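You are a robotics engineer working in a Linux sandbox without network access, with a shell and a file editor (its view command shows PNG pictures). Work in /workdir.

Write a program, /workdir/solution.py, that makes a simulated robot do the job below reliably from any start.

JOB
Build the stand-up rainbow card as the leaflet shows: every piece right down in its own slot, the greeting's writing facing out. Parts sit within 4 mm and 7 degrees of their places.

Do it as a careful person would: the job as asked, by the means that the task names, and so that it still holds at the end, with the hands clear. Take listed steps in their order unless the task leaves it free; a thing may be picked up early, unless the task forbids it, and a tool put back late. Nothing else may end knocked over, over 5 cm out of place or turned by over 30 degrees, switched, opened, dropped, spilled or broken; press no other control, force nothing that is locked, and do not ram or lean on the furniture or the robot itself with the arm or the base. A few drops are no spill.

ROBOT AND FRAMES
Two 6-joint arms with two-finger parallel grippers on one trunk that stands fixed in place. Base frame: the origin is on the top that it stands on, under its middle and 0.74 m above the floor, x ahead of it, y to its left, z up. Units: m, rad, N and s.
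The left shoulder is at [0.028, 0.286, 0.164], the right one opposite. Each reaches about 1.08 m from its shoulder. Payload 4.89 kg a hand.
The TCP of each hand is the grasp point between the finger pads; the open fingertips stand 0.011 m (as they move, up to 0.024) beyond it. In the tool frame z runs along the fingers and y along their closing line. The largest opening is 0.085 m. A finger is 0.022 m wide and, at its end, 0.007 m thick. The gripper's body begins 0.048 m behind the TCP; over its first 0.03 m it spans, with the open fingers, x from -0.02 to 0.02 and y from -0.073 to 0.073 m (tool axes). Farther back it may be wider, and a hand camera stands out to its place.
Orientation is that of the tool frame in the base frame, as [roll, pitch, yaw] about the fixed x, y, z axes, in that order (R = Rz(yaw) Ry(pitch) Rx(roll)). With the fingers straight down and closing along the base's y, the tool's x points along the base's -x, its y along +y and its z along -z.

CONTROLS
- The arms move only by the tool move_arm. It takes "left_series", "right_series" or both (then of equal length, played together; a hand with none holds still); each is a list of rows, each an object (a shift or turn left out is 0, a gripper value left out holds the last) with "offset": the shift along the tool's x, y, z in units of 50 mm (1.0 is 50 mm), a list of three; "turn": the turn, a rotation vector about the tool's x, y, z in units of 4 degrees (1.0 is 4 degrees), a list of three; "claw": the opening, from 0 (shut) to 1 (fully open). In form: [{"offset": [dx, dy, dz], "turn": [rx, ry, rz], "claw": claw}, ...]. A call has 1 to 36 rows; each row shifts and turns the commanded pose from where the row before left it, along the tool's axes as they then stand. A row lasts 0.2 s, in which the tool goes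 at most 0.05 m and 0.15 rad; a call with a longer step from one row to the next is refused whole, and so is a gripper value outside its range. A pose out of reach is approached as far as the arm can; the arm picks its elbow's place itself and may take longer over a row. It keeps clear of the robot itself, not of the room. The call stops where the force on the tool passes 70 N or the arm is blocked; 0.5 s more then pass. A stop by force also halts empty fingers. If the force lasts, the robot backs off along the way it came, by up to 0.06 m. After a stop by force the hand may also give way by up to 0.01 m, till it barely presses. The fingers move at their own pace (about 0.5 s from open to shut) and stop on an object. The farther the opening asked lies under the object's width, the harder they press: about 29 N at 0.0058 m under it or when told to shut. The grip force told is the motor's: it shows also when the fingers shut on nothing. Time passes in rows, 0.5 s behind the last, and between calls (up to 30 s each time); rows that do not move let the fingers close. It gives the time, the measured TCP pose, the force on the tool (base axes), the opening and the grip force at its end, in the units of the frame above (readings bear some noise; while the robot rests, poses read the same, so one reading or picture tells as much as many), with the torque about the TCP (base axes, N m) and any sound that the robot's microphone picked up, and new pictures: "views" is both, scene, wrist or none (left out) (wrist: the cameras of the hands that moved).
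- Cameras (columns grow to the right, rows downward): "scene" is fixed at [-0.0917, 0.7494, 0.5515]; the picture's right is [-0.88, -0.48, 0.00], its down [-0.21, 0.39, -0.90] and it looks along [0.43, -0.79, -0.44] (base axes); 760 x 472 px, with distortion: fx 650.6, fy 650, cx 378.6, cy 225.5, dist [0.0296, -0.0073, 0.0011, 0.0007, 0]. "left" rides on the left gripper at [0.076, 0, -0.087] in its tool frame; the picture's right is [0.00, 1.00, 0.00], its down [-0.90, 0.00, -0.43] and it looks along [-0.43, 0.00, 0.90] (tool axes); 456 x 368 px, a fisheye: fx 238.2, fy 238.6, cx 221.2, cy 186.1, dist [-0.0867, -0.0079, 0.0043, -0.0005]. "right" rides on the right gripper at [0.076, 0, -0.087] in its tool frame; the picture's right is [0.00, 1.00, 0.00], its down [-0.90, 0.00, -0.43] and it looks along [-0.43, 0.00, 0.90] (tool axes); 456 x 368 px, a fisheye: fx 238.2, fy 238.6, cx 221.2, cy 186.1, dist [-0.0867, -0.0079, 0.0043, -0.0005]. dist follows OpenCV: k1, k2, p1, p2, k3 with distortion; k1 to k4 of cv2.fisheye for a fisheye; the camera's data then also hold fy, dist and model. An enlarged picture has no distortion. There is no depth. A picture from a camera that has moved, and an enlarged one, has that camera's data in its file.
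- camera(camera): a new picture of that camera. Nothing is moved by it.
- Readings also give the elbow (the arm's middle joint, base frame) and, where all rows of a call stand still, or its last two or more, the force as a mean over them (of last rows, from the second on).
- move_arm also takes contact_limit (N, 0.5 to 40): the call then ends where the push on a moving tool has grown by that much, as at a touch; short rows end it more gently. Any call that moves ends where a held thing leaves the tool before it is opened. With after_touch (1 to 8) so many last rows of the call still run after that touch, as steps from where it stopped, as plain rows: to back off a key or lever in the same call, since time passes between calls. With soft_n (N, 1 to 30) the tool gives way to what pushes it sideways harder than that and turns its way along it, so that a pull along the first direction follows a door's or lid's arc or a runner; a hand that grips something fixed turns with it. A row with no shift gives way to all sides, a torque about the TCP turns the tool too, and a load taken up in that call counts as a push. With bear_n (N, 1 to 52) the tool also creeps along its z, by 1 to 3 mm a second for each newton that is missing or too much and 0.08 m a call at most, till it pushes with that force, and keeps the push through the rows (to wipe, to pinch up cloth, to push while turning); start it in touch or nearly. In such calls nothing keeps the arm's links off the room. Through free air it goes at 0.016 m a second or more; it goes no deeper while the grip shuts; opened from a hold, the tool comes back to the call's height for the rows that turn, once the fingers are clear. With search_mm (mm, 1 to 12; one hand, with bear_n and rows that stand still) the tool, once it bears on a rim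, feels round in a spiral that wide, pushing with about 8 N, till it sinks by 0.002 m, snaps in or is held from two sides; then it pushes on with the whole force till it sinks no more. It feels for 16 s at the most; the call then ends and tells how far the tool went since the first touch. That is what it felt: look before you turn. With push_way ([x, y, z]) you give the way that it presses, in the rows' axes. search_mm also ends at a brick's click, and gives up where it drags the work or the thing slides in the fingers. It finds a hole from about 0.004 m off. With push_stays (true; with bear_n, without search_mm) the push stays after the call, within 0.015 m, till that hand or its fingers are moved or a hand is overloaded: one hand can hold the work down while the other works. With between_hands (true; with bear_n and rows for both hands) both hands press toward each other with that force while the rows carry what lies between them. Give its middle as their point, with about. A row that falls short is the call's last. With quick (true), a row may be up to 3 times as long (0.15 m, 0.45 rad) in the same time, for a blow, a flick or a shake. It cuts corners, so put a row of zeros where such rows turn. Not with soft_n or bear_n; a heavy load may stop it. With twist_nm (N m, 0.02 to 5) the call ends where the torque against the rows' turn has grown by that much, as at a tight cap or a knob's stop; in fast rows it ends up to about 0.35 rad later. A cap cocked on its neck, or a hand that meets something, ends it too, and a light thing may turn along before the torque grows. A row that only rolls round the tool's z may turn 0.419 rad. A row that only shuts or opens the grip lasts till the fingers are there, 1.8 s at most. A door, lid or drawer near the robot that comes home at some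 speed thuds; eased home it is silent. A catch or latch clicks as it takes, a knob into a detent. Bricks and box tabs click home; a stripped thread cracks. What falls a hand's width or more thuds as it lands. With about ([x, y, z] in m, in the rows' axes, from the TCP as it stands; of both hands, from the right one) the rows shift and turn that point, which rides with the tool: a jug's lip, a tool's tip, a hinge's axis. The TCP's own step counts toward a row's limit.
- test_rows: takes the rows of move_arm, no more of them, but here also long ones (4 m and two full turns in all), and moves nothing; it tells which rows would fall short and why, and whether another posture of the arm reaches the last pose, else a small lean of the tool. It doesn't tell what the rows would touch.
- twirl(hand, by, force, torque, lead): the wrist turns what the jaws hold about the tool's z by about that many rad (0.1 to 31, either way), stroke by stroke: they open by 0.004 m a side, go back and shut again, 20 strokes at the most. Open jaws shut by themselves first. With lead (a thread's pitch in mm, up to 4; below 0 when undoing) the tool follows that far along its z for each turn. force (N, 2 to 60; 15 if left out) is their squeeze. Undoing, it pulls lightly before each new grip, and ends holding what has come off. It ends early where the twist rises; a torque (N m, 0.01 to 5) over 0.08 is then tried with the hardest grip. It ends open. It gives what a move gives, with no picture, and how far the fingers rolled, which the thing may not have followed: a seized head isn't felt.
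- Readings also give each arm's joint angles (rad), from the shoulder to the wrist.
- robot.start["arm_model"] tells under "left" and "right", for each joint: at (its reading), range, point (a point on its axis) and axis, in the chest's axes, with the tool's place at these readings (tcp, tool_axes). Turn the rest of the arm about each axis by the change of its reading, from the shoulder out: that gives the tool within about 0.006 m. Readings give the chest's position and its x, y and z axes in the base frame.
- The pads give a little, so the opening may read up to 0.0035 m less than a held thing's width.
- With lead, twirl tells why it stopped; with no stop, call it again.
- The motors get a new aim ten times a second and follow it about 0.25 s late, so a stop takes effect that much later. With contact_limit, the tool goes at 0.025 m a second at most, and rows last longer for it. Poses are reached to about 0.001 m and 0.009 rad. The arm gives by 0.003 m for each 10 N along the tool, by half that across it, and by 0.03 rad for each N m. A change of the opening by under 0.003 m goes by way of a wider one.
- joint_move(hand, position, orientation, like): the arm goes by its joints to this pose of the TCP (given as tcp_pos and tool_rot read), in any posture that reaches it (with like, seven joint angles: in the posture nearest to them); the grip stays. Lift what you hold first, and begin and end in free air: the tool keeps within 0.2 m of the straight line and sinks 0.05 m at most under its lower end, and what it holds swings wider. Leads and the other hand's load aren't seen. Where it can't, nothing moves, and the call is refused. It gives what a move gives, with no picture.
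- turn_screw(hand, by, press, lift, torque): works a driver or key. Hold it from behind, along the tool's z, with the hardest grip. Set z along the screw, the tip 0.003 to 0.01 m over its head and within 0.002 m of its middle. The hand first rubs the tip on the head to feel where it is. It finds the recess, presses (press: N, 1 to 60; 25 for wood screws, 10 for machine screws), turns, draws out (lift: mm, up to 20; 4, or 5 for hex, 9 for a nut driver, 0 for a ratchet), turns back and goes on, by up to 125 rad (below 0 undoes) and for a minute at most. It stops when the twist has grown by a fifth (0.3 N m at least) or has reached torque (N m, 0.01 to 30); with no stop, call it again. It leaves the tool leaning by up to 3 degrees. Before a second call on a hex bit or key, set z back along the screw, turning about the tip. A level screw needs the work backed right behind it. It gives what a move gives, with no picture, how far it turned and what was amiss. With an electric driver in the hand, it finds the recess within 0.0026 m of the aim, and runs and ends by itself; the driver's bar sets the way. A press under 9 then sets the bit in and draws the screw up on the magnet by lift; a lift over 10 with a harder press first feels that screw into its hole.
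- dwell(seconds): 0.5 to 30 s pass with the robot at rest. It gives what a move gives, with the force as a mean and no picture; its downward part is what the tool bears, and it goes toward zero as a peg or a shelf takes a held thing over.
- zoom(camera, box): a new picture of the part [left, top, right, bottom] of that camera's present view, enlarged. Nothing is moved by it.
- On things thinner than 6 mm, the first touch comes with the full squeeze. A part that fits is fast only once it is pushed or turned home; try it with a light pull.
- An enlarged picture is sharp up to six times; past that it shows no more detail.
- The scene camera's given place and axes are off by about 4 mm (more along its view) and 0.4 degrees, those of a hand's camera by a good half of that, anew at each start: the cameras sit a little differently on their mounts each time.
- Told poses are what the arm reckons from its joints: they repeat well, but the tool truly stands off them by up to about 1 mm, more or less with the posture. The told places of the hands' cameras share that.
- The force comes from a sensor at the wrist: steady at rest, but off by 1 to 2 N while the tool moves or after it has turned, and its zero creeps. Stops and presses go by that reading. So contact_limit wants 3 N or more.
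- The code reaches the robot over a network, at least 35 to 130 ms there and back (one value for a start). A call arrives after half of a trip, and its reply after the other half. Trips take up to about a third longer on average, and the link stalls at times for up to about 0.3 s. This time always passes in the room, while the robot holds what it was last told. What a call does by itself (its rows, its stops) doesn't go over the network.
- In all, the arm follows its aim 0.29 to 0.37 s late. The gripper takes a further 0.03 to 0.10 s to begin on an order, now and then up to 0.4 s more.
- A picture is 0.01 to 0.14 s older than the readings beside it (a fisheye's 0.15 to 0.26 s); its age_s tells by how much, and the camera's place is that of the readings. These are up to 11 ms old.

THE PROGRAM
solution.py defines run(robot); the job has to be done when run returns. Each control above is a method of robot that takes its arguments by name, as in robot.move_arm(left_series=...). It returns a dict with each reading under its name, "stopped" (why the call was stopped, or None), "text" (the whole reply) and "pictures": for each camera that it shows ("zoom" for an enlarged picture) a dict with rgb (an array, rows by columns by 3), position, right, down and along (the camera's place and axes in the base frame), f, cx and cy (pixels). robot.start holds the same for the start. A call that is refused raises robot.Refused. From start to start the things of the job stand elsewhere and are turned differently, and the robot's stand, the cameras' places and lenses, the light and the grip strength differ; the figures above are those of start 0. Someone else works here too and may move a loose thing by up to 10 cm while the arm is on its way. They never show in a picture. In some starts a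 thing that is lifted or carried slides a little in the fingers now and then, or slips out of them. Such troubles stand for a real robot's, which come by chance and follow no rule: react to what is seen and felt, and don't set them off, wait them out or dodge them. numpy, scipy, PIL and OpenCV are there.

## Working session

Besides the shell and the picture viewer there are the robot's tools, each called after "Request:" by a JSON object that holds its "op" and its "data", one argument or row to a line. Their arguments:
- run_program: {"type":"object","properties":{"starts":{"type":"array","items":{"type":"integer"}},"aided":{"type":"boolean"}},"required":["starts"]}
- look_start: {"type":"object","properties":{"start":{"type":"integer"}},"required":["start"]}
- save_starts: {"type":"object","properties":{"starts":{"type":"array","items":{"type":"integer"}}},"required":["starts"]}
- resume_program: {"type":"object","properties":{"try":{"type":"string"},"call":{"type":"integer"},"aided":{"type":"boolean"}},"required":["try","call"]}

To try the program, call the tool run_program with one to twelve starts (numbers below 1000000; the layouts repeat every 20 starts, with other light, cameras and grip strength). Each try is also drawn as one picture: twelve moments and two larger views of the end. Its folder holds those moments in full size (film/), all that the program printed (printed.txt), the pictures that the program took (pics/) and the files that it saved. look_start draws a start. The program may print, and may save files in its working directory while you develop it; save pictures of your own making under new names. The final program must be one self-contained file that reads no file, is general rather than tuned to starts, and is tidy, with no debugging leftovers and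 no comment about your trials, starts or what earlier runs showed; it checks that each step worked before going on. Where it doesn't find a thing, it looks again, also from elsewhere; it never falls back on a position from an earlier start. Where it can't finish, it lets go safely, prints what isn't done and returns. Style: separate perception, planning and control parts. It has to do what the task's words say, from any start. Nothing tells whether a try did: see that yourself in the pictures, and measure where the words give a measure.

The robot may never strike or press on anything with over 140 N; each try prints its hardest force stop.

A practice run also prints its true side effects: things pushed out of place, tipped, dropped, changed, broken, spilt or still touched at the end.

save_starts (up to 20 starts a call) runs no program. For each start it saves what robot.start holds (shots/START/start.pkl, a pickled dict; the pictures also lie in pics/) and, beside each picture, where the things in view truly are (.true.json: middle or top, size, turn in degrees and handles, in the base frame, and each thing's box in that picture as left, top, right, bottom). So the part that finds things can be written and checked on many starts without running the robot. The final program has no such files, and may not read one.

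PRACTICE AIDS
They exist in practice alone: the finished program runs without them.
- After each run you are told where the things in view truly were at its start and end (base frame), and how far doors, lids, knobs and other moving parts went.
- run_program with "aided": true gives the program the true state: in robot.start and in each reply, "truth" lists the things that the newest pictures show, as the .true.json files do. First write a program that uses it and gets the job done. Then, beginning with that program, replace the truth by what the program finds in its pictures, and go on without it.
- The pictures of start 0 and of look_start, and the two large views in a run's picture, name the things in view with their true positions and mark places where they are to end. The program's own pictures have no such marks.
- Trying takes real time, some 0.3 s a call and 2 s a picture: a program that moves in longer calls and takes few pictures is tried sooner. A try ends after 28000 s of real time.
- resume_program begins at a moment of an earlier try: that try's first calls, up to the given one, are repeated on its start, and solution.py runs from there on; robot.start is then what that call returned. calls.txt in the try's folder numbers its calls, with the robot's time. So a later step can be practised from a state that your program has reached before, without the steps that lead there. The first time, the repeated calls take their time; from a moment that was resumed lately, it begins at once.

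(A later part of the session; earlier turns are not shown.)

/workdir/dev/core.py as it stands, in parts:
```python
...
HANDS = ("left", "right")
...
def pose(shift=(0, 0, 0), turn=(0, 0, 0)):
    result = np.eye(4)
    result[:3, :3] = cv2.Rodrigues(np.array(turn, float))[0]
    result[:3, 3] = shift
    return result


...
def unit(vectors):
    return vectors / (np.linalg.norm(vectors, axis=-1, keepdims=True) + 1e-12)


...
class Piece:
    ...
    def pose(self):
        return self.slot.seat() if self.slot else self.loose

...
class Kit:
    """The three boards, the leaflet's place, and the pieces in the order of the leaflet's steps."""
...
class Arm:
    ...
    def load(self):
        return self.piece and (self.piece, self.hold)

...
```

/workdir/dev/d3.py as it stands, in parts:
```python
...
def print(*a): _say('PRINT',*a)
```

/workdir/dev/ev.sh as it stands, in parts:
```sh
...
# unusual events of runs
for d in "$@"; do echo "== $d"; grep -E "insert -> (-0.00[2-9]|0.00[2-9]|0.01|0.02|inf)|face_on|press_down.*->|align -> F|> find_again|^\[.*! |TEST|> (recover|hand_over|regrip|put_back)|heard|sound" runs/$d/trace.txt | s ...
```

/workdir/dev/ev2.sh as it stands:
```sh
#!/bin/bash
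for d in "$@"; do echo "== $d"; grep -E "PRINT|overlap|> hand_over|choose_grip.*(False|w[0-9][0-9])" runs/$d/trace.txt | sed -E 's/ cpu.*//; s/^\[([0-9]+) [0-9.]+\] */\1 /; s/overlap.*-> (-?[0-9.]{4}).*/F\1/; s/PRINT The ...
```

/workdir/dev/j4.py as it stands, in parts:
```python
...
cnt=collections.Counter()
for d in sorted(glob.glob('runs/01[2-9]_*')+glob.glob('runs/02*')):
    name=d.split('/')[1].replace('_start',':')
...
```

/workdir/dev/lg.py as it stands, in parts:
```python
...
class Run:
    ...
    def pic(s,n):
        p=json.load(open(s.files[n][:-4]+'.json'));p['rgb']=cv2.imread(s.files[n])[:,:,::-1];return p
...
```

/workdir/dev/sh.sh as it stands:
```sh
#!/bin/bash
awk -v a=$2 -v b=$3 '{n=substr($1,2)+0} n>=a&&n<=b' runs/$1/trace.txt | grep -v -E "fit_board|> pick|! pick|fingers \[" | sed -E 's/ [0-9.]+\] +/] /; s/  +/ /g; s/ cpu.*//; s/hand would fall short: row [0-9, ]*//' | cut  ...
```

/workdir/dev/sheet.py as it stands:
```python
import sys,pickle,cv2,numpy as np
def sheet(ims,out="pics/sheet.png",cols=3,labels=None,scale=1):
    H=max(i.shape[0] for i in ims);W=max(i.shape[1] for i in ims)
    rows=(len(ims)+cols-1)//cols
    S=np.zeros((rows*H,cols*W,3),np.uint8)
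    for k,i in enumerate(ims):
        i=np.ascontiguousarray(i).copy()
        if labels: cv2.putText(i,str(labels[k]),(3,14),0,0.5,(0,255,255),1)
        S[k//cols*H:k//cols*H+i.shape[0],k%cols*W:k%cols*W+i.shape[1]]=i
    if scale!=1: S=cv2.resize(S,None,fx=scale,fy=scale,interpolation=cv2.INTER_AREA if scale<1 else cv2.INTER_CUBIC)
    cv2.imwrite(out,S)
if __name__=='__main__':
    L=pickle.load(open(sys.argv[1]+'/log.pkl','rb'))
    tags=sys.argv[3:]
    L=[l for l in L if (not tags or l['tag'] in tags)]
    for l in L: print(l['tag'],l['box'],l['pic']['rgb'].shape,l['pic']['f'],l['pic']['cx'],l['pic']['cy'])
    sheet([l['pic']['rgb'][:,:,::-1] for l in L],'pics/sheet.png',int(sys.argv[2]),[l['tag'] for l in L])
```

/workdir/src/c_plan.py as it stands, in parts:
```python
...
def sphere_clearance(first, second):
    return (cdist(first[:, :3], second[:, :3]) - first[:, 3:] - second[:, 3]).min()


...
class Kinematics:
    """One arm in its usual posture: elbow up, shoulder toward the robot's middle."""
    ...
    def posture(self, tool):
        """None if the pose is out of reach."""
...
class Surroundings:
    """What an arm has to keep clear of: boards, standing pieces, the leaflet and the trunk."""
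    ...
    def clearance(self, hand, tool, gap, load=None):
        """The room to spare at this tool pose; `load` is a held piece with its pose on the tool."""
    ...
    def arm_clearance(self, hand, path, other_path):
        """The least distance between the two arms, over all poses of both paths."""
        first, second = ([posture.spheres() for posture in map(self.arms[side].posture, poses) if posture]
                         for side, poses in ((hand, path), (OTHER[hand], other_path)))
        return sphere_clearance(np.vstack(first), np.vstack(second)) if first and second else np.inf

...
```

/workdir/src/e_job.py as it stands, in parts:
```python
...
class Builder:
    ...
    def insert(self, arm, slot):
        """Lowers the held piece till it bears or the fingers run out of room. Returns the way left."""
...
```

Request:
{"op": "run_program", "data": {
  "starts": [55,38,29,36,21,28,32,30,24,23],
  "aided": true
}}

```text
start 55: the program ran to its end; ended at 845 s after 506 calls; force stops 0; side effects: none; picture: runs/023_start55/film.png
truly, at the start (base frame, m): slotted card base middle [0.148, 0.212, 0.01], turned -136.0 degrees; greeting banner middle [0.255, -0.045, 0.024], turned -90.0 degrees; paper cloud middle [0.307, 0.002, 0.03], turned -90.0 degrees; paper cloud middle [0.307, -0.092, 0.03], turned -90.0 degrees; purple rainbow arch middle [0.238, 0.46, 0.034], turned -90.0 degrees; blue rainbow arch middle [0.272, 0.46, 0.04], turned -90.0 degrees; green rainbow arch middle [0.306, 0.46, 0.046], turned -90.0 degrees; yellow rainbow arch middle [0.34, 0.46, 0.052], turned -90.0 degrees; orange rainbow arch middle [0.374, 0.46, 0.058], turned -90.0 degrees; red rainbow arch middle [0.408, 0.46, 0.064], turned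 -90.0 degrees; pink paper balloon middle [0.364, -0.003, 0.071], turned -90.0 degrees; teal paper balloon middle [0.363, -0.087, 0.083], turned -90.0 degrees; purple paper balloon middle [0.422, -0.085, 0.086], turned -90.0 degrees; paper sun middle [0.422, -0.005, 0.083], turned -90.0 degrees; sky panel middle [0.441, 0.46, 0.09], turned -90.0 degrees; narrow drying rack middle [0.34, -0.045, 0.01], turned -90.0 degrees
truly, at the end (base frame, m): slotted card base middle [0.143, 0.214, 0.01], turned -134.0 degrees; greeting banner middle [0.098, 0.258, 0.024], turned -134.0 degrees; paper cloud middle [0.156, 0.297, 0.03], turned -134.0 degrees; paper cloud middle [0.059, 0.199, 0.03], turned -134.0 degrees; purple rainbow arch middle [0.118, 0.239, 0.034], turned -134.0 degrees; blue rainbow arch middle [0.127, 0.229, 0.04], turned -134.0 degrees; green rainbow arch middle [0.136, 0.22, 0.046], turned -134.0 degrees; yellow rainbow arch middle [0.145, 0.211, 0.052], turned -134.0 degrees; orange rainbow arch middle [0.154, 0.203, 0.058], turned -134.0 degrees; red rainbow arch middle [0.165, 0.193, 0.064], turned -134.0 degrees; pink paper balloon middle [0.117, 0.123, 0.071], turned -134.0 degrees; teal paper balloon middle [0.14, 0.146, 0.083], turned -134.0 degrees; purple paper balloon middle [0.181, 0.188, 0.086], turned -134.0 degrees; paper sun middle [0.224, 0.23, 0.083], turned -134.0 degrees; sky panel middle [0.185, 0.171, 0.09], turned -134.0 degrees; rainbow card leaflet middle [0.584, 0.191, 0.133], turned -88.0 degrees
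The yellow arch: it slipped out of the fingers.
The orange arch: the hand does not get over it.
The red arch: it was not felt to be right down.
The sky panel: it slipped out of the fingers.
The sky panel: no hand can take it there.
The card is built.

start 38: the program ran to its end; ended at 687 s after 402 calls; force stops 0; side effects: none; picture: runs/023_start38/film.png
truly, at the start (base frame, m): slotted card base middle [0.331, 0.13, 0.01], turned -8.0 degrees; greeting banner middle [0.265, -0.133, 0.024], turned -90.0 degrees; paper cloud middle [0.317, -0.086, 0.03], turned -90.0 degrees; paper cloud middle [0.318, -0.18, 0.03], turned -90.0 degrees; purple rainbow arch middle [0.239, 0.422, 0.034], turned -88.0 degrees; blue rainbow arch middle [0.273, 0.424, 0.04], turned -88.0 degrees; green rainbow arch middle [0.307, 0.425, 0.046], turned -88.0 degrees; yellow rainbow arch middle [0.341, 0.426, 0.052], turned -88.0 degrees; orange rainbow arch middle [0.375, 0.427, 0.058], turned -88.0 degrees; red rainbow arch middle [0.409, 0.428, 0.064], turned -88.0 degrees; pink paper balloon middle [0.374, -0.09, 0.071], turned -90.0 degrees; teal paper balloon middle [0.373, -0.174, 0.083], turned -90.0 degrees; purple paper balloon middle [0.433, -0.172, 0.086], turned -90.0 degrees; paper sun middle [0.433, -0.092, 0.083], turned -90.0 degrees; sky panel middle [0.442, 0.43, 0.09], turned -88.0 degrees; rainbow card leaflet middle [0.607, 0.097, 0.133], turned -93.0 degrees
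truly, at the end (base frame, m): slotted card base middle [0.331, 0.126, 0.01], turned -10.0 degrees; greeting banner middle [0.321, 0.064, 0.024], turned -10.0 degrees; paper cloud middle [0.255, 0.089, 0.03], turned -10.0 degrees; paper cloud middle [0.391, 0.067, 0.03], turned -10.0 degrees; purple rainbow arch middle [0.326, 0.092, 0.034], turned -10.0 degrees; blue rainbow arch middle [0.327, 0.105, 0.04], turned -10.0 degrees; green rainbow arch middle [0.33, 0.117, 0.046], turned -9.0 degrees; yellow rainbow arch middle [0.332, 0.13, 0.052], turned -10.0 degrees; orange rainbow arch middle [0.334, 0.143, 0.058], turned -9.0 degrees; red rainbow arch middle [0.337, 0.157, 0.064], turned -10.0 degrees; pink paper balloon middle [0.42, 0.157, 0.071], turned -10.0 degrees; teal paper balloon middle [0.388, 0.163, 0.083], turned -10.0 degrees; purple paper balloon middle [0.331, 0.172, 0.086], turned -10.0 degrees; paper sun middle [0.271, 0.181, 0.083], turned -10.0 degrees; sky panel middle [0.341, 0.184, 0.09], turned -10.0 degrees; wide drying rack middle [0.342, 0.426, 0.01], turned -88.0 degrees
The card is built.

start 29: the program ran to its end; ended at 722 s after 391 calls; force stops 0; side effects: none; picture: runs/023_start29/film.png
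truly, at the start (base frame, m): slotted card base middle [0.372, -0.032, 0.01], turned 95.0 degrees; greeting banner middle [0.269, -0.258, 0.024], turned -87.0 degrees; paper cloud middle [0.318, -0.208, 0.03], turned -87.0 degrees; paper cloud middle [0.324, -0.302, 0.03], turned -87.0 degrees; purple rainbow arch middle [0.239, 0.217, 0.034], turned -82.0 degrees; blue rainbow arch middle [0.272, 0.221, 0.04], turned -82.0 degrees; green rainbow arch middle [0.306, 0.226, 0.046], turned -82.0 degrees; yellow rainbow arch middle [0.34, 0.231, 0.052], turned -82.0 degrees; orange rainbow arch middle [0.373, 0.236, 0.058], turned -82.0 degrees; red rainbow arch middle [0.407, 0.241, 0.064], turned -82.0 degrees; pink paper balloon middle [0.375, -0.21, 0.071], turned -87.0 degrees; teal paper balloon middle [0.379, -0.294, 0.083], turned -87.0 degrees; purple paper balloon middle [0.439, -0.288, 0.086], turned -87.0 degrees; paper sun middle [0.434, -0.208, 0.083], turned -87.0 degrees; sky panel middle [0.439, 0.246, 0.09], turned -82.0 degrees; rainbow card leaflet middle [0.607, -0.015, 0.133], turned -89.0 degrees
truly, at the end (base frame, m): slotted card base middle [0.374, -0.033, 0.01], turned 94.0 degrees; greeting banner middle [0.437, -0.029, 0.024], turned 94.0 degrees; paper cloud middle [0.428, -0.098, 0.03], turned 94.0 degrees; paper cloud middle [0.417, 0.039, 0.03], turned 94.0 degrees; purple rainbow arch middle [0.409, -0.03, 0.034], turned 94.0 degrees; blue rainbow arch middle [0.396, -0.032, 0.04], turned 94.0 degrees; green rainbow arch middle [0.383, -0.033, 0.046], turned 94.0 degrees; yellow rainbow arch middle [0.37, -0.034, 0.052], turned 94.0 degrees; orange rainbow arch middle [0.356, -0.035, 0.058], turned 94.0 degrees; red rainbow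 arch middle [0.343, -0.036, 0.064], turned 94.0 degrees; pink paper balloon middle [0.323, 0.046, 0.071], turned 94.0 degrees; teal paper balloon middle [0.325, 0.013, 0.083], turned 94.0 degrees; purple paper balloon middle [0.33, -0.045, 0.086], turned 94.0 degrees; paper sun middle [0.334, -0.105, 0.083], turned 94.0 degrees; sky panel middle [0.314, -0.038, 0.09], turned 94.0 degrees; narrow drying rack middle [0.355, -0.253, 0.01], turned -86.0 degrees
The card is built.

start 36: the program ran to its end; ended at 901 s after 523 calls; force stops 0; side effects: none; picture: runs/023_start36/film.png
truly, at the start (base frame, m): slotted card base middle [0.311, -0.032, 0.01], turned 4.0 degrees; greeting banner middle [0.266, -0.262, 0.024], turned -87.0 degrees; paper cloud middle [0.316, -0.213, 0.03], turned -87.0 degrees; paper cloud middle [0.32, -0.307, 0.03], turned -87.0 degrees; purple rainbow arch middle [0.238, 0.238, 0.034], turned -88.0 degrees; blue rainbow arch middle [0.272, 0.239, 0.04], turned -88.0 degrees; green rainbow arch middle [0.306, 0.24, 0.046], turned -88.0 degrees; yellow rainbow arch middle [0.34, 0.241, 0.052], turned -88.0 degrees; orange rainbow arch middle [0.374, 0.242, 0.058], turned -88.0 degrees; red rainbow arch middle [0.408, 0.243, 0.064], turned -88.0 degrees; pink paper balloon middle [0.373, -0.215, 0.071], turned -87.0 degrees; teal paper balloon middle [0.375, -0.299, 0.083], turned -87.0 degrees; purple paper balloon middle [0.435, -0.294, 0.086], turned -87.0 degrees; paper sun middle [0.431, -0.214, 0.083], turned -87.0 degrees; sky panel middle [0.441, 0.244, 0.09], turned -88.0 degrees; rainbow card leaflet middle [0.602, 0.074, 0.133], turned -87.0 degrees
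truly, at the end (base frame, m): slotted card base middle [0.31, -0.034, 0.01], turned 3.0 degrees; greeting banner middle [0.314, -0.097, 0.024], turned 3.0 degrees; paper cloud middle [0.245, -0.087, 0.03], turned 3.0 degrees; paper cloud middle [0.382, -0.079, 0.03], turned 3.0 degrees; purple rainbow arch middle [0.312, -0.069, 0.034], turned 3.0 degrees; blue rainbow arch middle [0.312, -0.056, 0.04], turned 3.0 degrees; green rainbow arch middle [0.311, -0.043, 0.046], turned 3.0 degrees; yellow rainbow arch middle [0.31, -0.03, 0.052], turned 3.0 degrees; orange rainbow arch middle [0.31, -0.017, 0.058], turned 3.0 degrees; red rainbow arch middle [0.309, -0.003, 0.064], turned 3.0 degrees; pink paper balloon middle [0.39, 0.016, 0.071], turned 3.0 degrees; teal paper balloon middle [0.357, 0.015, 0.083], turned 3.0 degrees; purple paper balloon middle [0.299, 0.01, 0.086], turned 3.0 degrees; paper sun middle [0.24, 0.007, 0.083], turned 3.0 degrees; sky panel middle [0.307, 0.026, 0.09], turned 3.0 degrees; narrow drying rack middle [0.351, -0.258, 0.01], turned -87.0 degrees
The card is built.

start 21: the program ran to its end; ended at 724 s after 401 calls; force stops 0; side effects: none; picture: runs/023_start21/film.png
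truly, at the start (base frame, m): slotted card base middle [0.308, 0.114, 0.01], turned 80.0 degrees; greeting banner middle [0.21, -0.144, 0.024], turned -91.0 degrees; paper cloud middle [0.263, -0.098, 0.03], turned -91.0 degrees; paper cloud middle [0.261, -0.192, 0.03], turned -91.0 degrees; purple rainbow arch middle [0.193, 0.387, 0.034], turned -80.0 degrees; blue rainbow arch middle [0.226, 0.393, 0.04], turned -80.0 degrees; green rainbow arch middle [0.26, 0.398, 0.046], turned -80.0 degrees; yellow rainbow arch middle [0.293, 0.404, 0.052], turned -80.0 degrees; orange rainbow arch middle [0.327, 0.41, 0.058], turned -80.0 degrees; red rainbow arch middle [0.36, 0.416, 0.064], turned -80.0 degrees; pink paper balloon middle [0.319, -0.104, 0.071], turned -91.0 degrees; teal paper balloon middle [0.316, -0.188, 0.083], turned -91.0 degrees; purple paper balloon middle [0.376, -0.187, 0.086], turned -91.0 degrees; paper sun middle [0.378, -0.107, 0.083], turned -91.0 degrees; sky panel middle [0.393, 0.421, 0.09], turned -80.0 degrees; rainbow card leaflet middle [0.546, 0.123, 0.133], turned -89.0 degrees
truly, at the end (base frame, m): slotted card base middle [0.31, 0.11, 0.01], turned 80.0 degrees; greeting banner middle [0.372, 0.099, 0.024], turned 80.0 degrees; paper cloud middle [0.346, 0.034, 0.03], turned 80.0 degrees; paper cloud middle [0.37, 0.169, 0.03], turned 80.0 degrees; purple rainbow arch middle [0.344, 0.104, 0.034], turned 80.0 degrees; blue rainbow arch middle [0.331, 0.107, 0.04], turned 80.0 degrees; green rainbow arch middle [0.318, 0.109, 0.046], turned 80.0 degrees; yellow rainbow arch middle [0.306, 0.112, 0.052], turned 80.0 degrees; orange rainbow arch middle [0.293, 0.113, 0.058], turned 80.0 degrees; red rainbow arch middle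 [0.279, 0.116, 0.064], turned 80.0 degrees; pink paper balloon middle [0.28, 0.2, 0.071], turned 80.0 degrees; teal paper balloon middle [0.274, 0.167, 0.083], turned 79.0 degrees; purple paper balloon middle [0.264, 0.11, 0.086], turned 79.0 degrees; paper sun middle [0.254, 0.051, 0.083], turned 80.0 degrees; sky panel middle [0.251, 0.122, 0.09], turned 80.0 degrees; rainbow card leaflet middle [0.546, 0.123, 0.133], turned -89.0 degrees
The card is built.

start 28: the program ran to its end; ended at 816 s after 463 calls; force stops 0; side effects: none; picture: runs/023_start28/film.png
truly, at the start (base frame, m): slotted card base middle [0.257, -0.111, 0.01], turned -158.0 degrees; greeting banner middle [0.255, -0.345, 0.024], turned -90.0 degrees; paper cloud middle [0.307, -0.298, 0.03], turned -90.0 degrees; paper cloud middle [0.307, -0.392, 0.03], turned -90.0 degrees; purple rainbow arch middle [0.243, 0.119, 0.034], turned -82.0 degrees; blue rainbow arch middle [0.277, 0.124, 0.04], turned -82.0 degrees; green rainbow arch middle [0.31, 0.129, 0.046], turned -82.0 degrees; yellow rainbow arch middle [0.344, 0.134, 0.052], turned -82.0 degrees; orange rainbow arch middle [0.378, 0.139, 0.058], turned -82.0 degrees; red rainbow arch middle [0.411, 0.144, 0.064], turned -82.0 degrees; pink paper balloon middle [0.364, -0.303, 0.071], turned -90.0 degrees; teal paper balloon middle [0.363, -0.387, 0.083], turned -90.0 degrees; purple paper balloon middle [0.423, -0.385, 0.086], turned -90.0 degrees; paper sun middle [0.423, -0.305, 0.083], turned -90.0 degrees; sky panel middle [0.444, 0.149, 0.09], turned -82.0 degrees; rainbow card leaflet middle [0.6, -0.134, 0.133], turned -92.0 degrees
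truly, at the end (base frame, m): slotted card base middle [0.256, -0.109, 0.01], turned -159.0 degrees; greeting banner middle [0.234, -0.05, 0.024], turned -159.0 degrees; paper cloud middle [0.303, -0.039, 0.03], turned -159.0 degrees; paper cloud middle [0.174, -0.088, 0.03], turned -159.0 degrees; purple rainbow arch middle [0.243, -0.076, 0.034], turned -159.0 degrees; blue rainbow arch middle [0.248, -0.089, 0.04], turned -159.0 degrees; green rainbow arch middle [0.253, -0.101, 0.046], turned -159.0 degrees; yellow rainbow arch middle [0.257, -0.112, 0.052], turned -159.0 degrees; orange rainbow arch middle [0.262, -0.124, 0.058], turned -159.0 degrees; red rainbow arch middle [0.266, -0.136, 0.064], turned -159.0 degrees; pink paper balloon middle [0.195, -0.181, 0.071], turned -159.0 degrees; teal paper balloon middle [0.225, -0.17, 0.083], turned -159.0 degrees; purple paper balloon middle [0.28, -0.15, 0.086], turned -159.0 degrees; paper sun middle [0.336, -0.129, 0.083], turned -159.0 degrees; sky panel middle [0.277, -0.164, 0.09], turned -159.0 degrees; narrow drying rack middle [0.341, -0.345, 0.01], turned -90.0 degrees
The card is built.

start 32: the program ran to its end; ended at 733 s after 428 calls; force stops 0; side effects: none; picture: runs/023_start32/film.png
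truly, at the start (base frame, m): slotted card base middle [0.157, -0.007, 0.01], turned 96.0 degrees; greeting banner middle [0.205, -0.244, 0.024], turned -89.0 degrees; paper cloud middle [0.256, -0.196, 0.03], turned -89.0 degrees; paper cloud middle [0.258, -0.29, 0.03], turned -89.0 degrees; purple rainbow arch middle [0.196, 0.257, 0.034], turned -86.0 degrees; blue rainbow arch middle [0.23, 0.259, 0.04], turned -86.0 degrees; green rainbow arch middle [0.264, 0.262, 0.046], turned -86.0 degrees; yellow rainbow arch middle [0.298, 0.264, 0.052], turned -86.0 degrees; orange rainbow arch middle [0.331, 0.267, 0.058], turned -86.0 degrees; red rainbow arch middle [0.365, 0.27, 0.064], turned -86.0 degrees; pink paper balloon middle [0.313, -0.2, 0.071], turned -89.0 degrees; teal paper balloon middle [0.313, -0.284, 0.083], turned -89.0 degrees; purple paper balloon middle [0.373, -0.28, 0.086], turned -89.0 degrees; paper sun middle [0.371, -0.2, 0.083], turned -89.0 degrees; sky panel middle [0.398, 0.272, 0.09], turned -86.0 degrees; rainbow card leaflet middle [0.543, -0.046, 0.133], turned -91.0 degrees
truly, at the end (base frame, m): slotted card base middle [0.161, -0.008, 0.01], turned 97.0 degrees; greeting banner middle [0.223, 0.0, 0.024], turned 97.0 degrees; paper cloud middle [0.218, -0.07, 0.03], turned 97.0 degrees; paper cloud middle [0.201, 0.067, 0.03], turned 97.0 degrees; purple rainbow arch middle [0.195, -0.003, 0.034], turned 97.0 degrees; blue rainbow arch middle [0.183, -0.004, 0.04], turned 97.0 degrees; green rainbow arch middle [0.17, -0.007, 0.046], turned 97.0 degrees; yellow rainbow arch middle [0.157, -0.008, 0.052], turned 97.0 degrees; orange rainbow arch middle [0.145, -0.01, 0.058], turned 97.0 degrees; red rainbow arch middle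 [0.13, -0.011, 0.064], turned 97.0 degrees; pink paper balloon middle [0.106, 0.069, 0.071], turned 97.0 degrees; teal paper balloon middle [0.11, 0.036, 0.083], turned 97.0 degrees; purple paper balloon middle [0.116, -0.022, 0.086], turned 97.0 degrees; paper sun middle [0.125, -0.08, 0.083], turned 97.0 degrees; sky panel middle [0.1, -0.016, 0.09], turned 97.0 degrees; wide drying rack middle [0.298, 0.264, 0.01], turned -86.0 degrees
The pink balloon: the narrow rack is not seen.
The card is built.

start 30: the program ran to its end; ended at 669 s after 403 calls; force stops 0; side effects: none; picture: runs/023_start30/film.png
truly, at the start (base frame, m): slotted card base middle [0.191, -0.044, 0.01], turned -159.0 degrees; greeting banner middle [0.261, -0.304, 0.024], turned -92.0 degrees; paper cloud middle [0.315, -0.259, 0.03], turned -92.0 degrees; paper cloud middle [0.311, -0.353, 0.03], turned -92.0 degrees; purple rainbow arch middle [0.241, 0.246, 0.034], turned -96.0 degrees; blue rainbow arch middle [0.274, 0.242, 0.04], turned -96.0 degrees; green rainbow arch middle [0.308, 0.239, 0.046], turned -96.0 degrees; yellow rainbow arch middle [0.342, 0.235, 0.052], turned -96.0 degrees; orange rainbow arch middle [0.376, 0.232, 0.058], turned -96.0 degrees; red rainbow arch middle [0.41, 0.228, 0.064], turned -96.0 degrees; pink paper balloon middle [0.371, -0.266, 0.071], turned -92.0 degrees; teal paper balloon middle [0.367, -0.35, 0.083], turned -92.0 degrees; purple paper balloon middle [0.427, -0.35, 0.086], turned -92.0 degrees; paper sun middle [0.43, -0.27, 0.083], turned -92.0 degrees; sky panel middle [0.442, 0.225, 0.09], turned -96.0 degrees; rainbow card leaflet middle [0.598, -0.038, 0.133], turned -94.0 degrees
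truly, at the end (base frame, m): slotted card base middle [0.19, -0.042, 0.01], turned -158.0 degrees; greeting banner middle [0.167, 0.017, 0.024], turned -158.0 degrees; paper cloud middle [0.236, 0.03, 0.03], turned -158.0 degrees; paper cloud middle [0.108, -0.022, 0.03], turned -158.0 degrees; purple rainbow arch middle [0.178, -0.009, 0.034], turned -158.0 degrees; blue rainbow arch middle [0.182, -0.021, 0.04], turned -158.0 degrees; green rainbow arch middle [0.187, -0.033, 0.046], turned -158.0 degrees; yellow rainbow arch middle [0.192, -0.045, 0.052], turned -158.0 degrees; orange rainbow arch middle [0.197, -0.058, 0.058], turned -158.0 degrees; red rainbow arch middle [0.201, -0.068, 0.064], turned -158.0 degrees; pink paper balloon middle [0.13, -0.114, 0.071], turned -158.0 degrees; teal paper balloon middle [0.161, -0.102, 0.083], turned -158.0 degrees; purple paper balloon middle [0.216, -0.082, 0.086], turned -158.0 degrees; paper sun middle [0.27, -0.058, 0.083], turned -158.0 degrees; sky panel middle [0.214, -0.098, 0.09], turned -158.0 degrees; narrow drying rack middle [0.346, -0.307, 0.01], turned -92.0 degrees
The card is built.

start 24: the program ran to its end; ended at 944 s after 521 calls; force stops 0; side effects: none; picture: runs/023_start24/film.png
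truly, at the start (base frame, m): slotted card base middle [0.17, -0.074, 0.01], turned 65.0 degrees; greeting banner middle [0.208, -0.327, 0.024], turned -90.0 degrees; paper cloud middle [0.259, -0.28, 0.03], turned -90.0 degrees; paper cloud middle [0.26, -0.374, 0.03], turned -90.0 degrees; purple rainbow arch middle [0.194, 0.21, 0.034], turned -83.0 degrees; blue rainbow arch middle [0.228, 0.214, 0.04], turned -83.0 degrees; green rainbow arch middle [0.261, 0.219, 0.046], turned -83.0 degrees; yellow rainbow arch middle [0.295, 0.223, 0.052], turned -83.0 degrees; orange rainbow arch middle [0.329, 0.228, 0.058], turned -83.0 degrees; red rainbow arch middle [0.363, 0.232, 0.064], turned -83.0 degrees; pink paper balloon middle [0.316, -0.285, 0.071], turned -90.0 degrees; teal paper balloon middle [0.315, -0.369, 0.083], turned -90.0 degrees; purple paper balloon middle [0.375, -0.366, 0.086], turned -90.0 degrees; paper sun middle [0.375, -0.287, 0.083], turned -90.0 degrees; sky panel middle [0.395, 0.236, 0.09], turned -83.0 degrees; rainbow card leaflet middle [0.542, -0.064, 0.133], turned -89.0 degrees
truly, at the end (base frame, m): slotted card base middle [0.172, -0.074, 0.01], turned 64.0 degrees; greeting banner middle [0.229, -0.101, 0.024], turned 64.0 degrees; paper cloud middle [0.187, -0.157, 0.03], turned 64.0 degrees; paper cloud middle [0.246, -0.033, 0.03], turned 64.0 degrees; purple rainbow arch middle [0.204, -0.089, 0.034], turned 64.0 degrees; blue rainbow arch middle [0.192, -0.083, 0.04], turned 64.0 degrees; green rainbow arch middle [0.18, -0.078, 0.046], turned 64.0 degrees; yellow rainbow arch middle [0.169, -0.072, 0.052], turned 64.0 degrees; orange rainbow arch middle [0.157, -0.066, 0.058], turned 64.0 degrees; red rainbow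 arch middle [0.144, -0.06, 0.064], turned 64.0 degrees; pink paper balloon middle [0.168, 0.02, 0.071], turned 64.0 degrees; teal paper balloon middle [0.155, -0.01, 0.083], turned 64.0 degrees; purple paper balloon middle [0.127, -0.061, 0.086], turned 64.0 degrees; paper sun middle [0.102, -0.115, 0.083], turned 64.0 degrees; sky panel middle [0.118, -0.048, 0.09], turned 64.0 degrees; narrow drying rack middle [0.293, -0.327, 0.01], turned -90.0 degrees
The card is built.

start 23: the program ran to its end; ended at 885 s after 487 calls; force stops 0; side effects: none; picture: runs/023_start23/film.png
truly, at the start (base frame, m): slotted card base middle [0.195, 0.027, 0.01], turned 72.0 degrees; greeting banner middle [0.206, -0.204, 0.024], turned -93.0 degrees; paper cloud middle [0.261, -0.16, 0.03], turned -93.0 degrees; paper cloud middle [0.256, -0.253, 0.03], turned -93.0 degrees; purple rainbow arch middle [0.188, 0.335, 0.034], turned -95.0 degrees; blue rainbow arch middle [0.222, 0.332, 0.04], turned -95.0 degrees; green rainbow arch middle [0.256, 0.329, 0.046], turned -95.0 degrees; yellow rainbow arch middle [0.29, 0.326, 0.052], turned -95.0 degrees; orange rainbow arch middle [0.324, 0.323, 0.058], turned -95.0 degrees; red rainbow arch middle [0.358, 0.32, 0.064], turned -95.0 degrees; pink paper balloon middle [0.317, -0.167, 0.071], turned -93.0 degrees; teal paper balloon middle [0.311, -0.251, 0.083], turned -93.0 degrees; purple paper balloon middle [0.371, -0.253, 0.086], turned -93.0 degrees; paper sun middle [0.376, -0.173, 0.083], turned -93.0 degrees; sky panel middle [0.39, 0.317, 0.09], turned -95.0 degrees; rainbow card leaflet middle [0.54, 0.074, 0.133], turned -89.0 degrees
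truly, at the end (base frame, m): slotted card base middle [0.198, 0.026, 0.01], turned 73.0 degrees; greeting banner middle [0.259, 0.007, 0.024], turned 73.0 degrees; paper cloud middle [0.225, -0.054, 0.03], turned 73.0 degrees; paper cloud middle [0.266, 0.078, 0.03], turned 73.0 degrees; purple rainbow arch middle [0.232, 0.015, 0.034], turned 73.0 degrees; blue rainbow arch middle [0.219, 0.019, 0.04], turned 73.0 degrees; green rainbow arch middle [0.207, 0.024, 0.046], turned 73.0 degrees; yellow rainbow arch middle [0.195, 0.028, 0.052], turned 73.0 degrees; orange rainbow arch middle [0.183, 0.031, 0.058], turned 73.0 degrees; red rainbow arch middle [0.169, 0.036, 0.064], turned 73.0 degrees; pink paper balloon middle [0.18, 0.119, 0.071], turned 73.0 degrees; teal paper balloon middle [0.17, 0.087, 0.083], turned 73.0 degrees; purple paper balloon middle [0.154, 0.031, 0.086], turned 73.0 degrees; paper sun middle [0.135, -0.025, 0.083], turned 73.0 degrees; sky panel middle [0.141, 0.044, 0.09], turned 73.0 degrees; wide drying rack middle [0.29, 0.326, 0.01], turned -95.0 degrees
The left cloud: it slipped out of the fingers.
The blue arch: it slipped out of the fingers.
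The card is built.
```

```bash
cd /workdir && cp -r src src_023 && cat dev/mv.py | head -30; for s in 55 32 23 36 24 28 38; do echo "== $s"; grep -E "insert -> (0.01|0.02|inf)|face_on|align -> F|> find_again|^\[.*! |TEST|> (find_fallen|hand_over|lay_down)|heard|sound|locate_loose" runs/023_start$s/trace.txt | sed -E 's/ cpu.*//; s/ [0-9.]+\]/]/; s/TEST (.).*\(row [0-9]+: ([^;]*);.*/T\1:\2/; s/the arm would meet the //; s/ at its end.*//; s/([0-9]\.[0-9]{4})[0-9]+/\1/; s/  */ /g' | cut -c1-100 | head -40 | tr '\n' ';' ; echo; done
```

```text
from lg import *
# when do boards move (truth)
for name in sys.argv[1:]:
  r=Run(name);last={};print('==',name)
  for n,l in r.calls.items():
    for t in l[4].get('truth',[]):
        if 'base' in t['name'] or 'rack' in t['name'] or 'leaflet' in t['name']:
            c=np.r_[np.array(t['centre'][:2])*1e3,t['yaw']]
            if t['name'] in last and np.abs(c-last[t['name']]).max()>1.6: print(n,t['name'][-9:],c-last[t['name']],end='; ');last[t['name']]=c
            last.setdefault(t['name'],c)
  print()
== 55
[58] Tr:other arm;[59] Tr:other arm;[60] Tr:other arm;[61] Tr:other arm;[62] Tr:other arm;[63] Tr:other arm;[66] Tr:other arm;[67] Tr:other arm;[68] Tr:other arm;[69] Tr:other arm;[70] Tr:other arm;[212] ! pick Trouble('it slipped out of the fingers');[212] > find_fallen yellow arch;[227] locate_loose yellow arch -> [ 339.16 459.86 3.56 -0.68 0.91 -1568.91];[278] ! press_down Trouble('the hand does not get over it');[278] ! let_go Trouble('the hand does not get over it');[278] ! place Trouble('the hand does not get over it');[318] ! press_down Trouble('it was not felt to be right down');[318] ! let_go Trouble('it was not felt to be right down');[318] ! place Trouble('it was not felt to be right down');[436] ! pick Trouble('it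 slipped out of the fingers');[436] > find_fallen sky panel;[451] locate_loose sky panel -> [ 440.76 474.57 20.09 466.46 486.86 1504.09];[451] ! choose_grip Trouble('no hand can take it there');[451] > find_fallen sky panel;[466] locate_loose sky panel -> [ 441.53 460.13 4.07 0.5 0.31 -1568.17];[481] align -> False;[487] face_on [ 7.71 -0. -5.73 -0. -52.16 -0. ] 0.8977;
== 32
[87] Tr:robot's body;[88] Tr:robot's body;[89] Tr:robot's body;[90] Tr:robot's body;[91] Tr:robot's body;[92] Tr:robot's body;[93] Tr:robot's body;[94] Tr:robot's body;[95] Tr:robot's body;[96] Tr:robot's body;[97] Tr:robot's body;[98] Tr:robot's body;[365] > find_again right narrow rack 1.0000;[376] ! find_again Trouble('the narrow rack is not seen');[376] ! pick Trouble('the narrow rack is not seen');
== 23
[75] ! place Trouble('it slipped out of the fingers');[75] > find_fallen left cloud;[90] locate_loose left cloud -> [ 240.14 -146.66 23.03 1551.58 -240.82 -268.47];[91] Tr:robot's body;[92] Tr:robot's body;[93] Tr:robot's body;[94] Tr:robot's body;[95] Tr:robot's body;[104] > hand_over left;[125] face_on [ 1.12 0. 0.36 0. -0.83 -0. ] 0.7875;[201] move r 28 [219.1 43.7 281.5] F [-1.7, -4.4, 8.6] gap 0.0 24.0 stopped in row 26 (right hand): ;[201] ! place Trouble('it slipped out of the fingers');[201] > find_fallen blue arch;[216] locate_loose blue arch -> [213.63 52.66 19.15 574.87 268.31 861.71];[324] Tl:robot's body;[325] Tl:robot's body;[326] Tl:robot's body;[327] Tl:robot's body;[328] Tl:robot's body;[329] Tl:robot's body;[424] insert -> 0.0130;
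== 36
[77] align -> False;[83] face_on [ -0.14 -0. -12.32 0. -0.67 -0. ] 0.65;[193] insert -> 0.0115;[198] insert -> 0.0118;[205] face_on [ 5.77 0. -1.34 -0. -69.38 -0. ] 0.9648;[269] insert -> 0.0142;[274] insert -> 0.0131;[281] face_on [ 1.89 0. -5.24 -0. -62.61 -0. ] 0.9786;[290] insert -> 0.0144;[296] insert -> 0.0145;[303] face_on [ 3.55 0. -6.39 0. -81.58 0. ] 0.9858;[368] align -> False;[374] face_on [ -0.38 0. -13.02 -0. -0.65 -0. ] 0.9751;[382] align -> False;[388] face_on [ 1.17 0. -9.35 0. -7.3 0. ] 0.9813;[493] insert -> 0.0172;[499] face_on [ 4.54 0. -5.44 -0. -30.52 0. ] 0.9261;
== 24
[36] Tr:robot's body;[37] Tr:robot's body;[38] Tr:robot's body;[39] Tr:robot's body;[40] Tr:robot's body;[41] Tr:robot's body;[42] Tr:robot's body;[43] Tr:robot's body;[44] Tr:robot's body;[45] Tr:robot's body;[46] Tr:robot's body;[47] Tr:robot's body;[65] align -> False;[72] face_on [ 0.01 0. -6.08 0. -2. 0. ] 0.9739;[112] insert -> 0.0135;[264] align -> False;[270] face_on [ 3.41 0. -16.6 0. -95.77 0. ] 0.9685;[280] insert -> 0.0145;[286] insert -> 0.0146;[293] face_on [ 7.27 0. -9.09 -0. -123.69 -0. ] 0.9195;[303] insert -> 0.0152;[309] insert -> 0.0146;[315] insert -> 0.0146;[321] insert -> 0.0143;[327] insert -> 0.0140;[333] insert -> 0.0142;[340] face_on [ 5.38 0. -6.55 0. -94.96 -0. ] 0.8947;[380] insert -> 0.0138;
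== 28
[38] Tr:robot's body;[39] Tr:robot's body;[40] Tr:robot's body;[41] Tr:robot's body;[42] Tr:robot's body;[43] Tr:robot's body;[44] Tr:robot's body;[45] Tr:robot's body;[46] Tr:robot's body;[47] Tr:robot's body;[48] Tr:robot's body;[49] Tr:robot's body;[67] insert -> 0.0135;[96] align -> False;[102] face_on [ 0.62 -0. -11.48 0. -8.66 0. ] 0.775;[130] align -> False;[136] face_on [ 2.19 0. -14.48 -0. -43.11 0. ] 0.7195;[303] insert -> 0.0145;[432] align -> False;[438] face_on [ 5.12 -0. -4.96 0. -36.64 0. ] 0.9318;
== 38
[208] insert -> 0.0129;
```

```bash
cd /workdir && sed -i "s#glob.glob('runs/01\[2-9\]_\*')+glob.glob('runs/02\*')#glob.glob('runs/023*')#" dev/j4.py && python3 dev/j4.py && cat > dev/j7.py <<'E'
from lg import *
import pickle,re,collections
np.set_printoptions(precision=0)
D=pickle.load(open('/tmp/tests.pkl','rb'))
s=pickle.load(open(f"shots/0/start.pkl",'rb'))
K={h:Kinematics(s['arm_model'][h],np.array(s['chest position'])) for h in HANDS}
k=Kit();k.leaflet=pose((3,0,0))
for b in k.boards: b.pose=pose((3,0,0))
room=Surroundings(k,K)
for name,n,h,t0,path,other,why,row in D:
    if why:
        t=path[row-1];p=K[h].posture(t)
        e=p.lower[0,:3];end=p.lower[11,:3];o=K[h].origin
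        bend=np.arccos(unit(e-o)@unit(end-e))
        print(name,n,h,why[-9:],row,len(path),t[:3,3]*1e3,t[:3,2]*100,t[:3,0]*100,'bend %.2f'%bend,'clr %.3f'%room.clearance(h,t,.012),'self %.3f'%sphere_clearance(p.lower[6:],p.upper[:8]),'%.3f'%sphere_clearance(p.lower[12:],p.upper), 'arms %.3f'%room.arm_clearance(h,[t],[other]))
E
python3 dev/j7.py; dev/sh.sh 023_start55 272 284 150; dev/sh.sh 023_start55 308 326 150
```

```text
Counter({None: 520, "the arm would meet the robot's body": 5, 'the arm would meet the other arm': 3})
023:23 91 right ot's body 11 11 [ 242. -148.   46.] [  9.  32. -94.] [30. 89. 34.] bend 2.79 clr 0.017 self 0.023 0.020 arms 0.344
023:23 324 left ot's body 35 35 [198. 130.  64.] [-20. -61. -77.] [-24. -73.  64.] bend 2.80 clr 0.018 self 0.030 0.021 arms 0.340
023:24 36 right ot's body 10 32 [ 210. -320.   43.] [  0. -25. -97.] [  1. -97.  25.] bend 2.81 clr 0.013 self 0.025 0.016 arms 0.404
023:28 38 right ot's body 15 31 [ 251. -340.   56.] [   0.    0. -100.] [  -0. -100.   -0.] bend 2.79 clr 0.020 self 0.034 0.024 arms 0.346
023:32 87 right ot's body 7 31 [ 258. -311.   52.] [   0.    7. -100.] [ -3. 100.   7.] bend 2.78 clr 0.023 self 0.035 0.026 arms 0.366
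023:55 58 right other arm 9 9 [ 35. 330. 135.] [  -0.    0. -100.] [-72. -70.  -0.] bend 1.21 clr -0.017 self 0.430 0.267 arms 0.031
023:55 62 right other arm 8 9 [ 35. 330. 161.] [  -0.    0. -100.] [-72. -70.  -0.] bend 1.17 clr -0.004 self 0.435 0.267 arms 0.040
023:55 66 right other arm 29 29 [ 35. 330. 135.] [  -0.    0. -100.] [72. 70.  0.] bend 1.21 clr -0.017 self 0.430 0.267 arms 0.041
[272] move l 5 4 [219.4 261.6 76.7] F [-0.2, -0.31, 0.31] gap 0.0027 36.0 
[273] move l 7 8 [219.8 261.7 71.8] F [0.16, 0.09, 0.45] gap 0.0027 35.4 
[274] move l 6 6 [219.6 261.5 64.4] F [-0.18, -0.31, -0.46] gap 0.0027 36.0 
[274] insert -> 0.0023
[274] > let_go left card base 0.0023
[275] move l 3 [219.8 261.4 64.5] F [-0.18, -0.11, -0.12] gap 0.0067 0.0 
[276] move l 12 [219.2 261. 155.9] F [0.31, -0.17, -0.93] gap 0.0067 0.1 
[277] > press_down left orange arch
[278] move l 8 [187.9 231.5 155.3] F [-0.3, -0.7, -0.9] gap 0.0 33.1 left hand out of reach, approached as far as the arm can: row 3 (row 3: the arm w
[278] ! press_down Trouble('the hand does not get over it')
[278] ! let_go Trouble('the hand does not get over it')
[278] ! place Trouble('the hand does not get over it')
[278] > press_again orange arch
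[281] move l 10 [158.5 202.8 228.8] F [-0.52, 0.12, -1.19] gap 0.0081 0.1 
[283] move l 7 [157.8 202.3 156. ] F [0.1, 0.3, -1.51] gap 0.0081 0.1 
[284] > press_down left orange arch

[308] move l 6 10 [236.6 263.6 64.6] F [-0.66, -0.36, 6.51] gap 0.0027 35.6 
[308] insert -> 0.0008
[308] > let_go left card base 0.0008
[309] move l 3 [236.7 263.7 64.6] F [0.0, 0.06, 0.33] gap 0.0081 0.1 
[310] move l 13 [235.6 263.7 163.8] F [-0.28, 0.45, 0.0] gap 0.0081 0.1 
[311] > press_down left red arch
[312] move l 8 [169.6 199.3 166.5] F [0.2, 0.27, 0.03] gap 0.0 32.8 
[313] move l 10 6 [169.7 199.9 150.3] F [-0.23, 0.04, 0.3] gap 0.0 33.3 
[314] move l 10 6 [169.6 200.1 149.4] F [-0.04, -0.37, -0.21] gap 0.0 33.0 
[315] move l 4 [168.7 200.1 166.5] F [0.12, -0.74, -1.0] gap 0.0 33.1 
[316] move l 10 14 [169.6 199.1 150.2] F [-0.06, 0.28, 0.69] gap 0.0 33.0 
[317] move l 10 14 [169.7 199.3 148.4] F [0.91, 0.13, 0.18] gap 0.0 32.7 
[318] move l 4 [169.1 200. 166.4] F [-0.47, 0.06, -0.38] gap 0.0 33.2 
[318] ! press_down Trouble('it was not felt to be right down')
[318] ! let_go Trouble('it was not felt to be right down')
[318] ! place Trouble('it was not felt to be right down')
[318] > press_again red arch
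[321] move l 11 [165.1 194.4 230.6] F [-0.6, 0.82, 1.0] gap 0.0081 0.1 
[323] move l 7 [165.3 194.6 168.8] F [-1.25, 0.42, 0.78] gap 0.0081 0.0 
[324] > press_down left red arch
[325] move l 4 [164.4 195. 165.3] F [-0.99, 0.56, 0.84] gap 0.0 32.5 
[326] move l 11 6 [164.2 194.9 149.1] F [-0.25, 0.33, 0.17] gap 0.0 32.8 
```

```bash
cd /workdir && awk '{n=substr($1,2)+0} n>=358&&n<=384' runs/023_start32/trace.txt | sed -E 's/ [0-9.]+\] +/] /; s/  +/ /g; s/ cpu.*//' | cut -c1-130 | grep -v "fit_board" | head -40; awk '{n=substr($1,2)+0} n>=358&&n<=367' runs/023_start32/trace.txt | grep fit_board | head -14 | cut -c1-150; python3 - <<'E'
import sys; sys.path.insert(0,'/workdir/dev')
from lg import *
r=Run('23:32');ns=[n for n in sorted(r.files) if 362<=n<=381]
sheet([cv2.resize(r.pic(n)['rgb'][:,:,::-1],(380,300)) for n in ns],cols=4,labels=ns)
E
```

```text
[358] move r 7 10 [109.8 37.4 164.2] F [-0.15, -0.34, 4.88] gap 0.0027 20.6 
[358] insert -> 0.0006
[358] > let_go right card base 0.0006
[359] move r 3 [109.7 37.4 164.2] F [-0.07, 0.09, -0.04] gap 0.0061 0.1 
[360] move r 6 [109.7 36.3 200.9] F [-0.03, -0.22, -0.9] gap 0.0061 0.0 
[362] choose_grip pink balloon -> (Grip(right x0 side-1.0 lean-0 w3), True)
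[362] > pick pink balloon Grip(right x0 side-1.0 lean-0 w3)
[364] move r 13 [ 313.5 -201. 228. ] F [0.18, -0.43, -0.97] gap 0.0122 0.0 
[365] locate_board narrow rack -> None
[365] > find_again right narrow rack 1.0000
[367] locate_board narrow rack -> None
[368] locate_board narrow rack -> None
[369] move r 5 [ 313.3 -201.1 299. ] F [-0.28, -0.4, -0.78] gap 0.0122 0.2 
[371] locate_board narrow rack -> None
[372] locate_board narrow rack -> None
[373] move r 7 [ 312.9 -201. 448.5] F [0.17, -0.03, -0.57] gap 0.0122 0.2 
[375] locate_board narrow rack -> None
[376] locate_board narrow rack -> None
[376] ! find_again Trouble('the narrow rack is not seen')
[376] ! pick Trouble('the narrow rack is not seen')
[377] choose_grip pink balloon -> (Grip(right x0 side1.0 lean-0 w3), True)
[377] > pick pink balloon Grip(right x0 side1.0 lean-0 w3)
[379] move r 27 [ 313.6 -200.8 228.3] F [-3.69, 1.34, -4.33] gap 0.0122 0.1 
[380] locate_board narrow rack -> [ 289.71 -242.51 19.45 0.61 -0.43 -1544.9 ]
[381] move r 7 [ 313.9 -200.3 173.4] F [-3.54, 1.42, -4.49] gap 0.0122 0.1 
[382] locate_board narrow rack -> [ 289.63 -242.38 19.42 1.01 -0.6 -1544.67]
[383] move r 9 4 [ 312.7 -199.8 139.8] F [-0.2, -0.28, 0.21] gap 0.0122 0.1 
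[384] move r 3 [ 312.7 -199.8 139.8] F [-0.38, -0.3, 0.29] gap 0.0027 20.1 
[361 629.9]   fit_board card base -> ([ 160.9    -7.18   18.52    0.56   -0.16 1695.69], 0.9534) cpu 0.0
[361 629.9]   fit_board card base -> ([ 160.9    -7.18   18.51    0.6    -0.16 1695.67], 0.9534) cpu 0.0
[365 633.7]   fit_board narrow rack -> ([  289.95  -242.41    19.19     0.19    -0.02 -1545.17], 0.5373) cpu 0.1
[365 633.7]   fit_board narrow rack -> ([  289.95  -242.4     19.19     0.18    -0.01 -1545.16], 0.5373) cpu 0.1
[365 633.7]   fit_board narrow rack -> ([  289.95  -242.41    19.19     0.19    -0.02 -1545.17], 0.5373) cpu 0.1
[365 633.7]   fit_board narrow rack -> ([  289.95  -242.4     19.19     0.18    -0.01 -1545.16], 0.5373) cpu 0.1
[367 633.7]   fit_board narrow rack -> ([ 289.96 -242.23   19.43   -0.08   -0.06 1596.62], 0.4839) cpu 0.0
[367 633.7]   fit_board narrow rack -> ([ 289.96 -242.23   19.43   -0.07   -0.06 1596.6 ], 0.4754) cpu 0.0
[367 633.7]   fit_board narrow rack -> ([  289.87  -242.62    19.29     0.77    -0.04 -1545.27], 0.7031) cpu 0.1
[367 633.7]   fit_board narrow rack -> ([  289.87  -242.62    19.3      0.77    -0.04 -1545.28], 0.7031) cpu 0.1
[367 633.7]   fit_board narrow rack -> ([ 323.4  -272.66   19.15    0.      0.02   26.78], 0.0600) cpu 0.1
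[367 633.7]   fit_board narrow rack -> ([ 323.39 -272.71   19.15    0.02    0.     26.56], 0.0600) cpu 0.1
[367 633.7]   fit_board narrow rack -> ([  322.81  -251.63    19.1      0.02     0.08 -3114.79], 0.0090) cpu 0.1
[367 633.7]   fit_board narrow rack -> ([  322.82  -253.67    19.27     0.04     0.11 -3115.34], 0.0090) cpu 0.1
```

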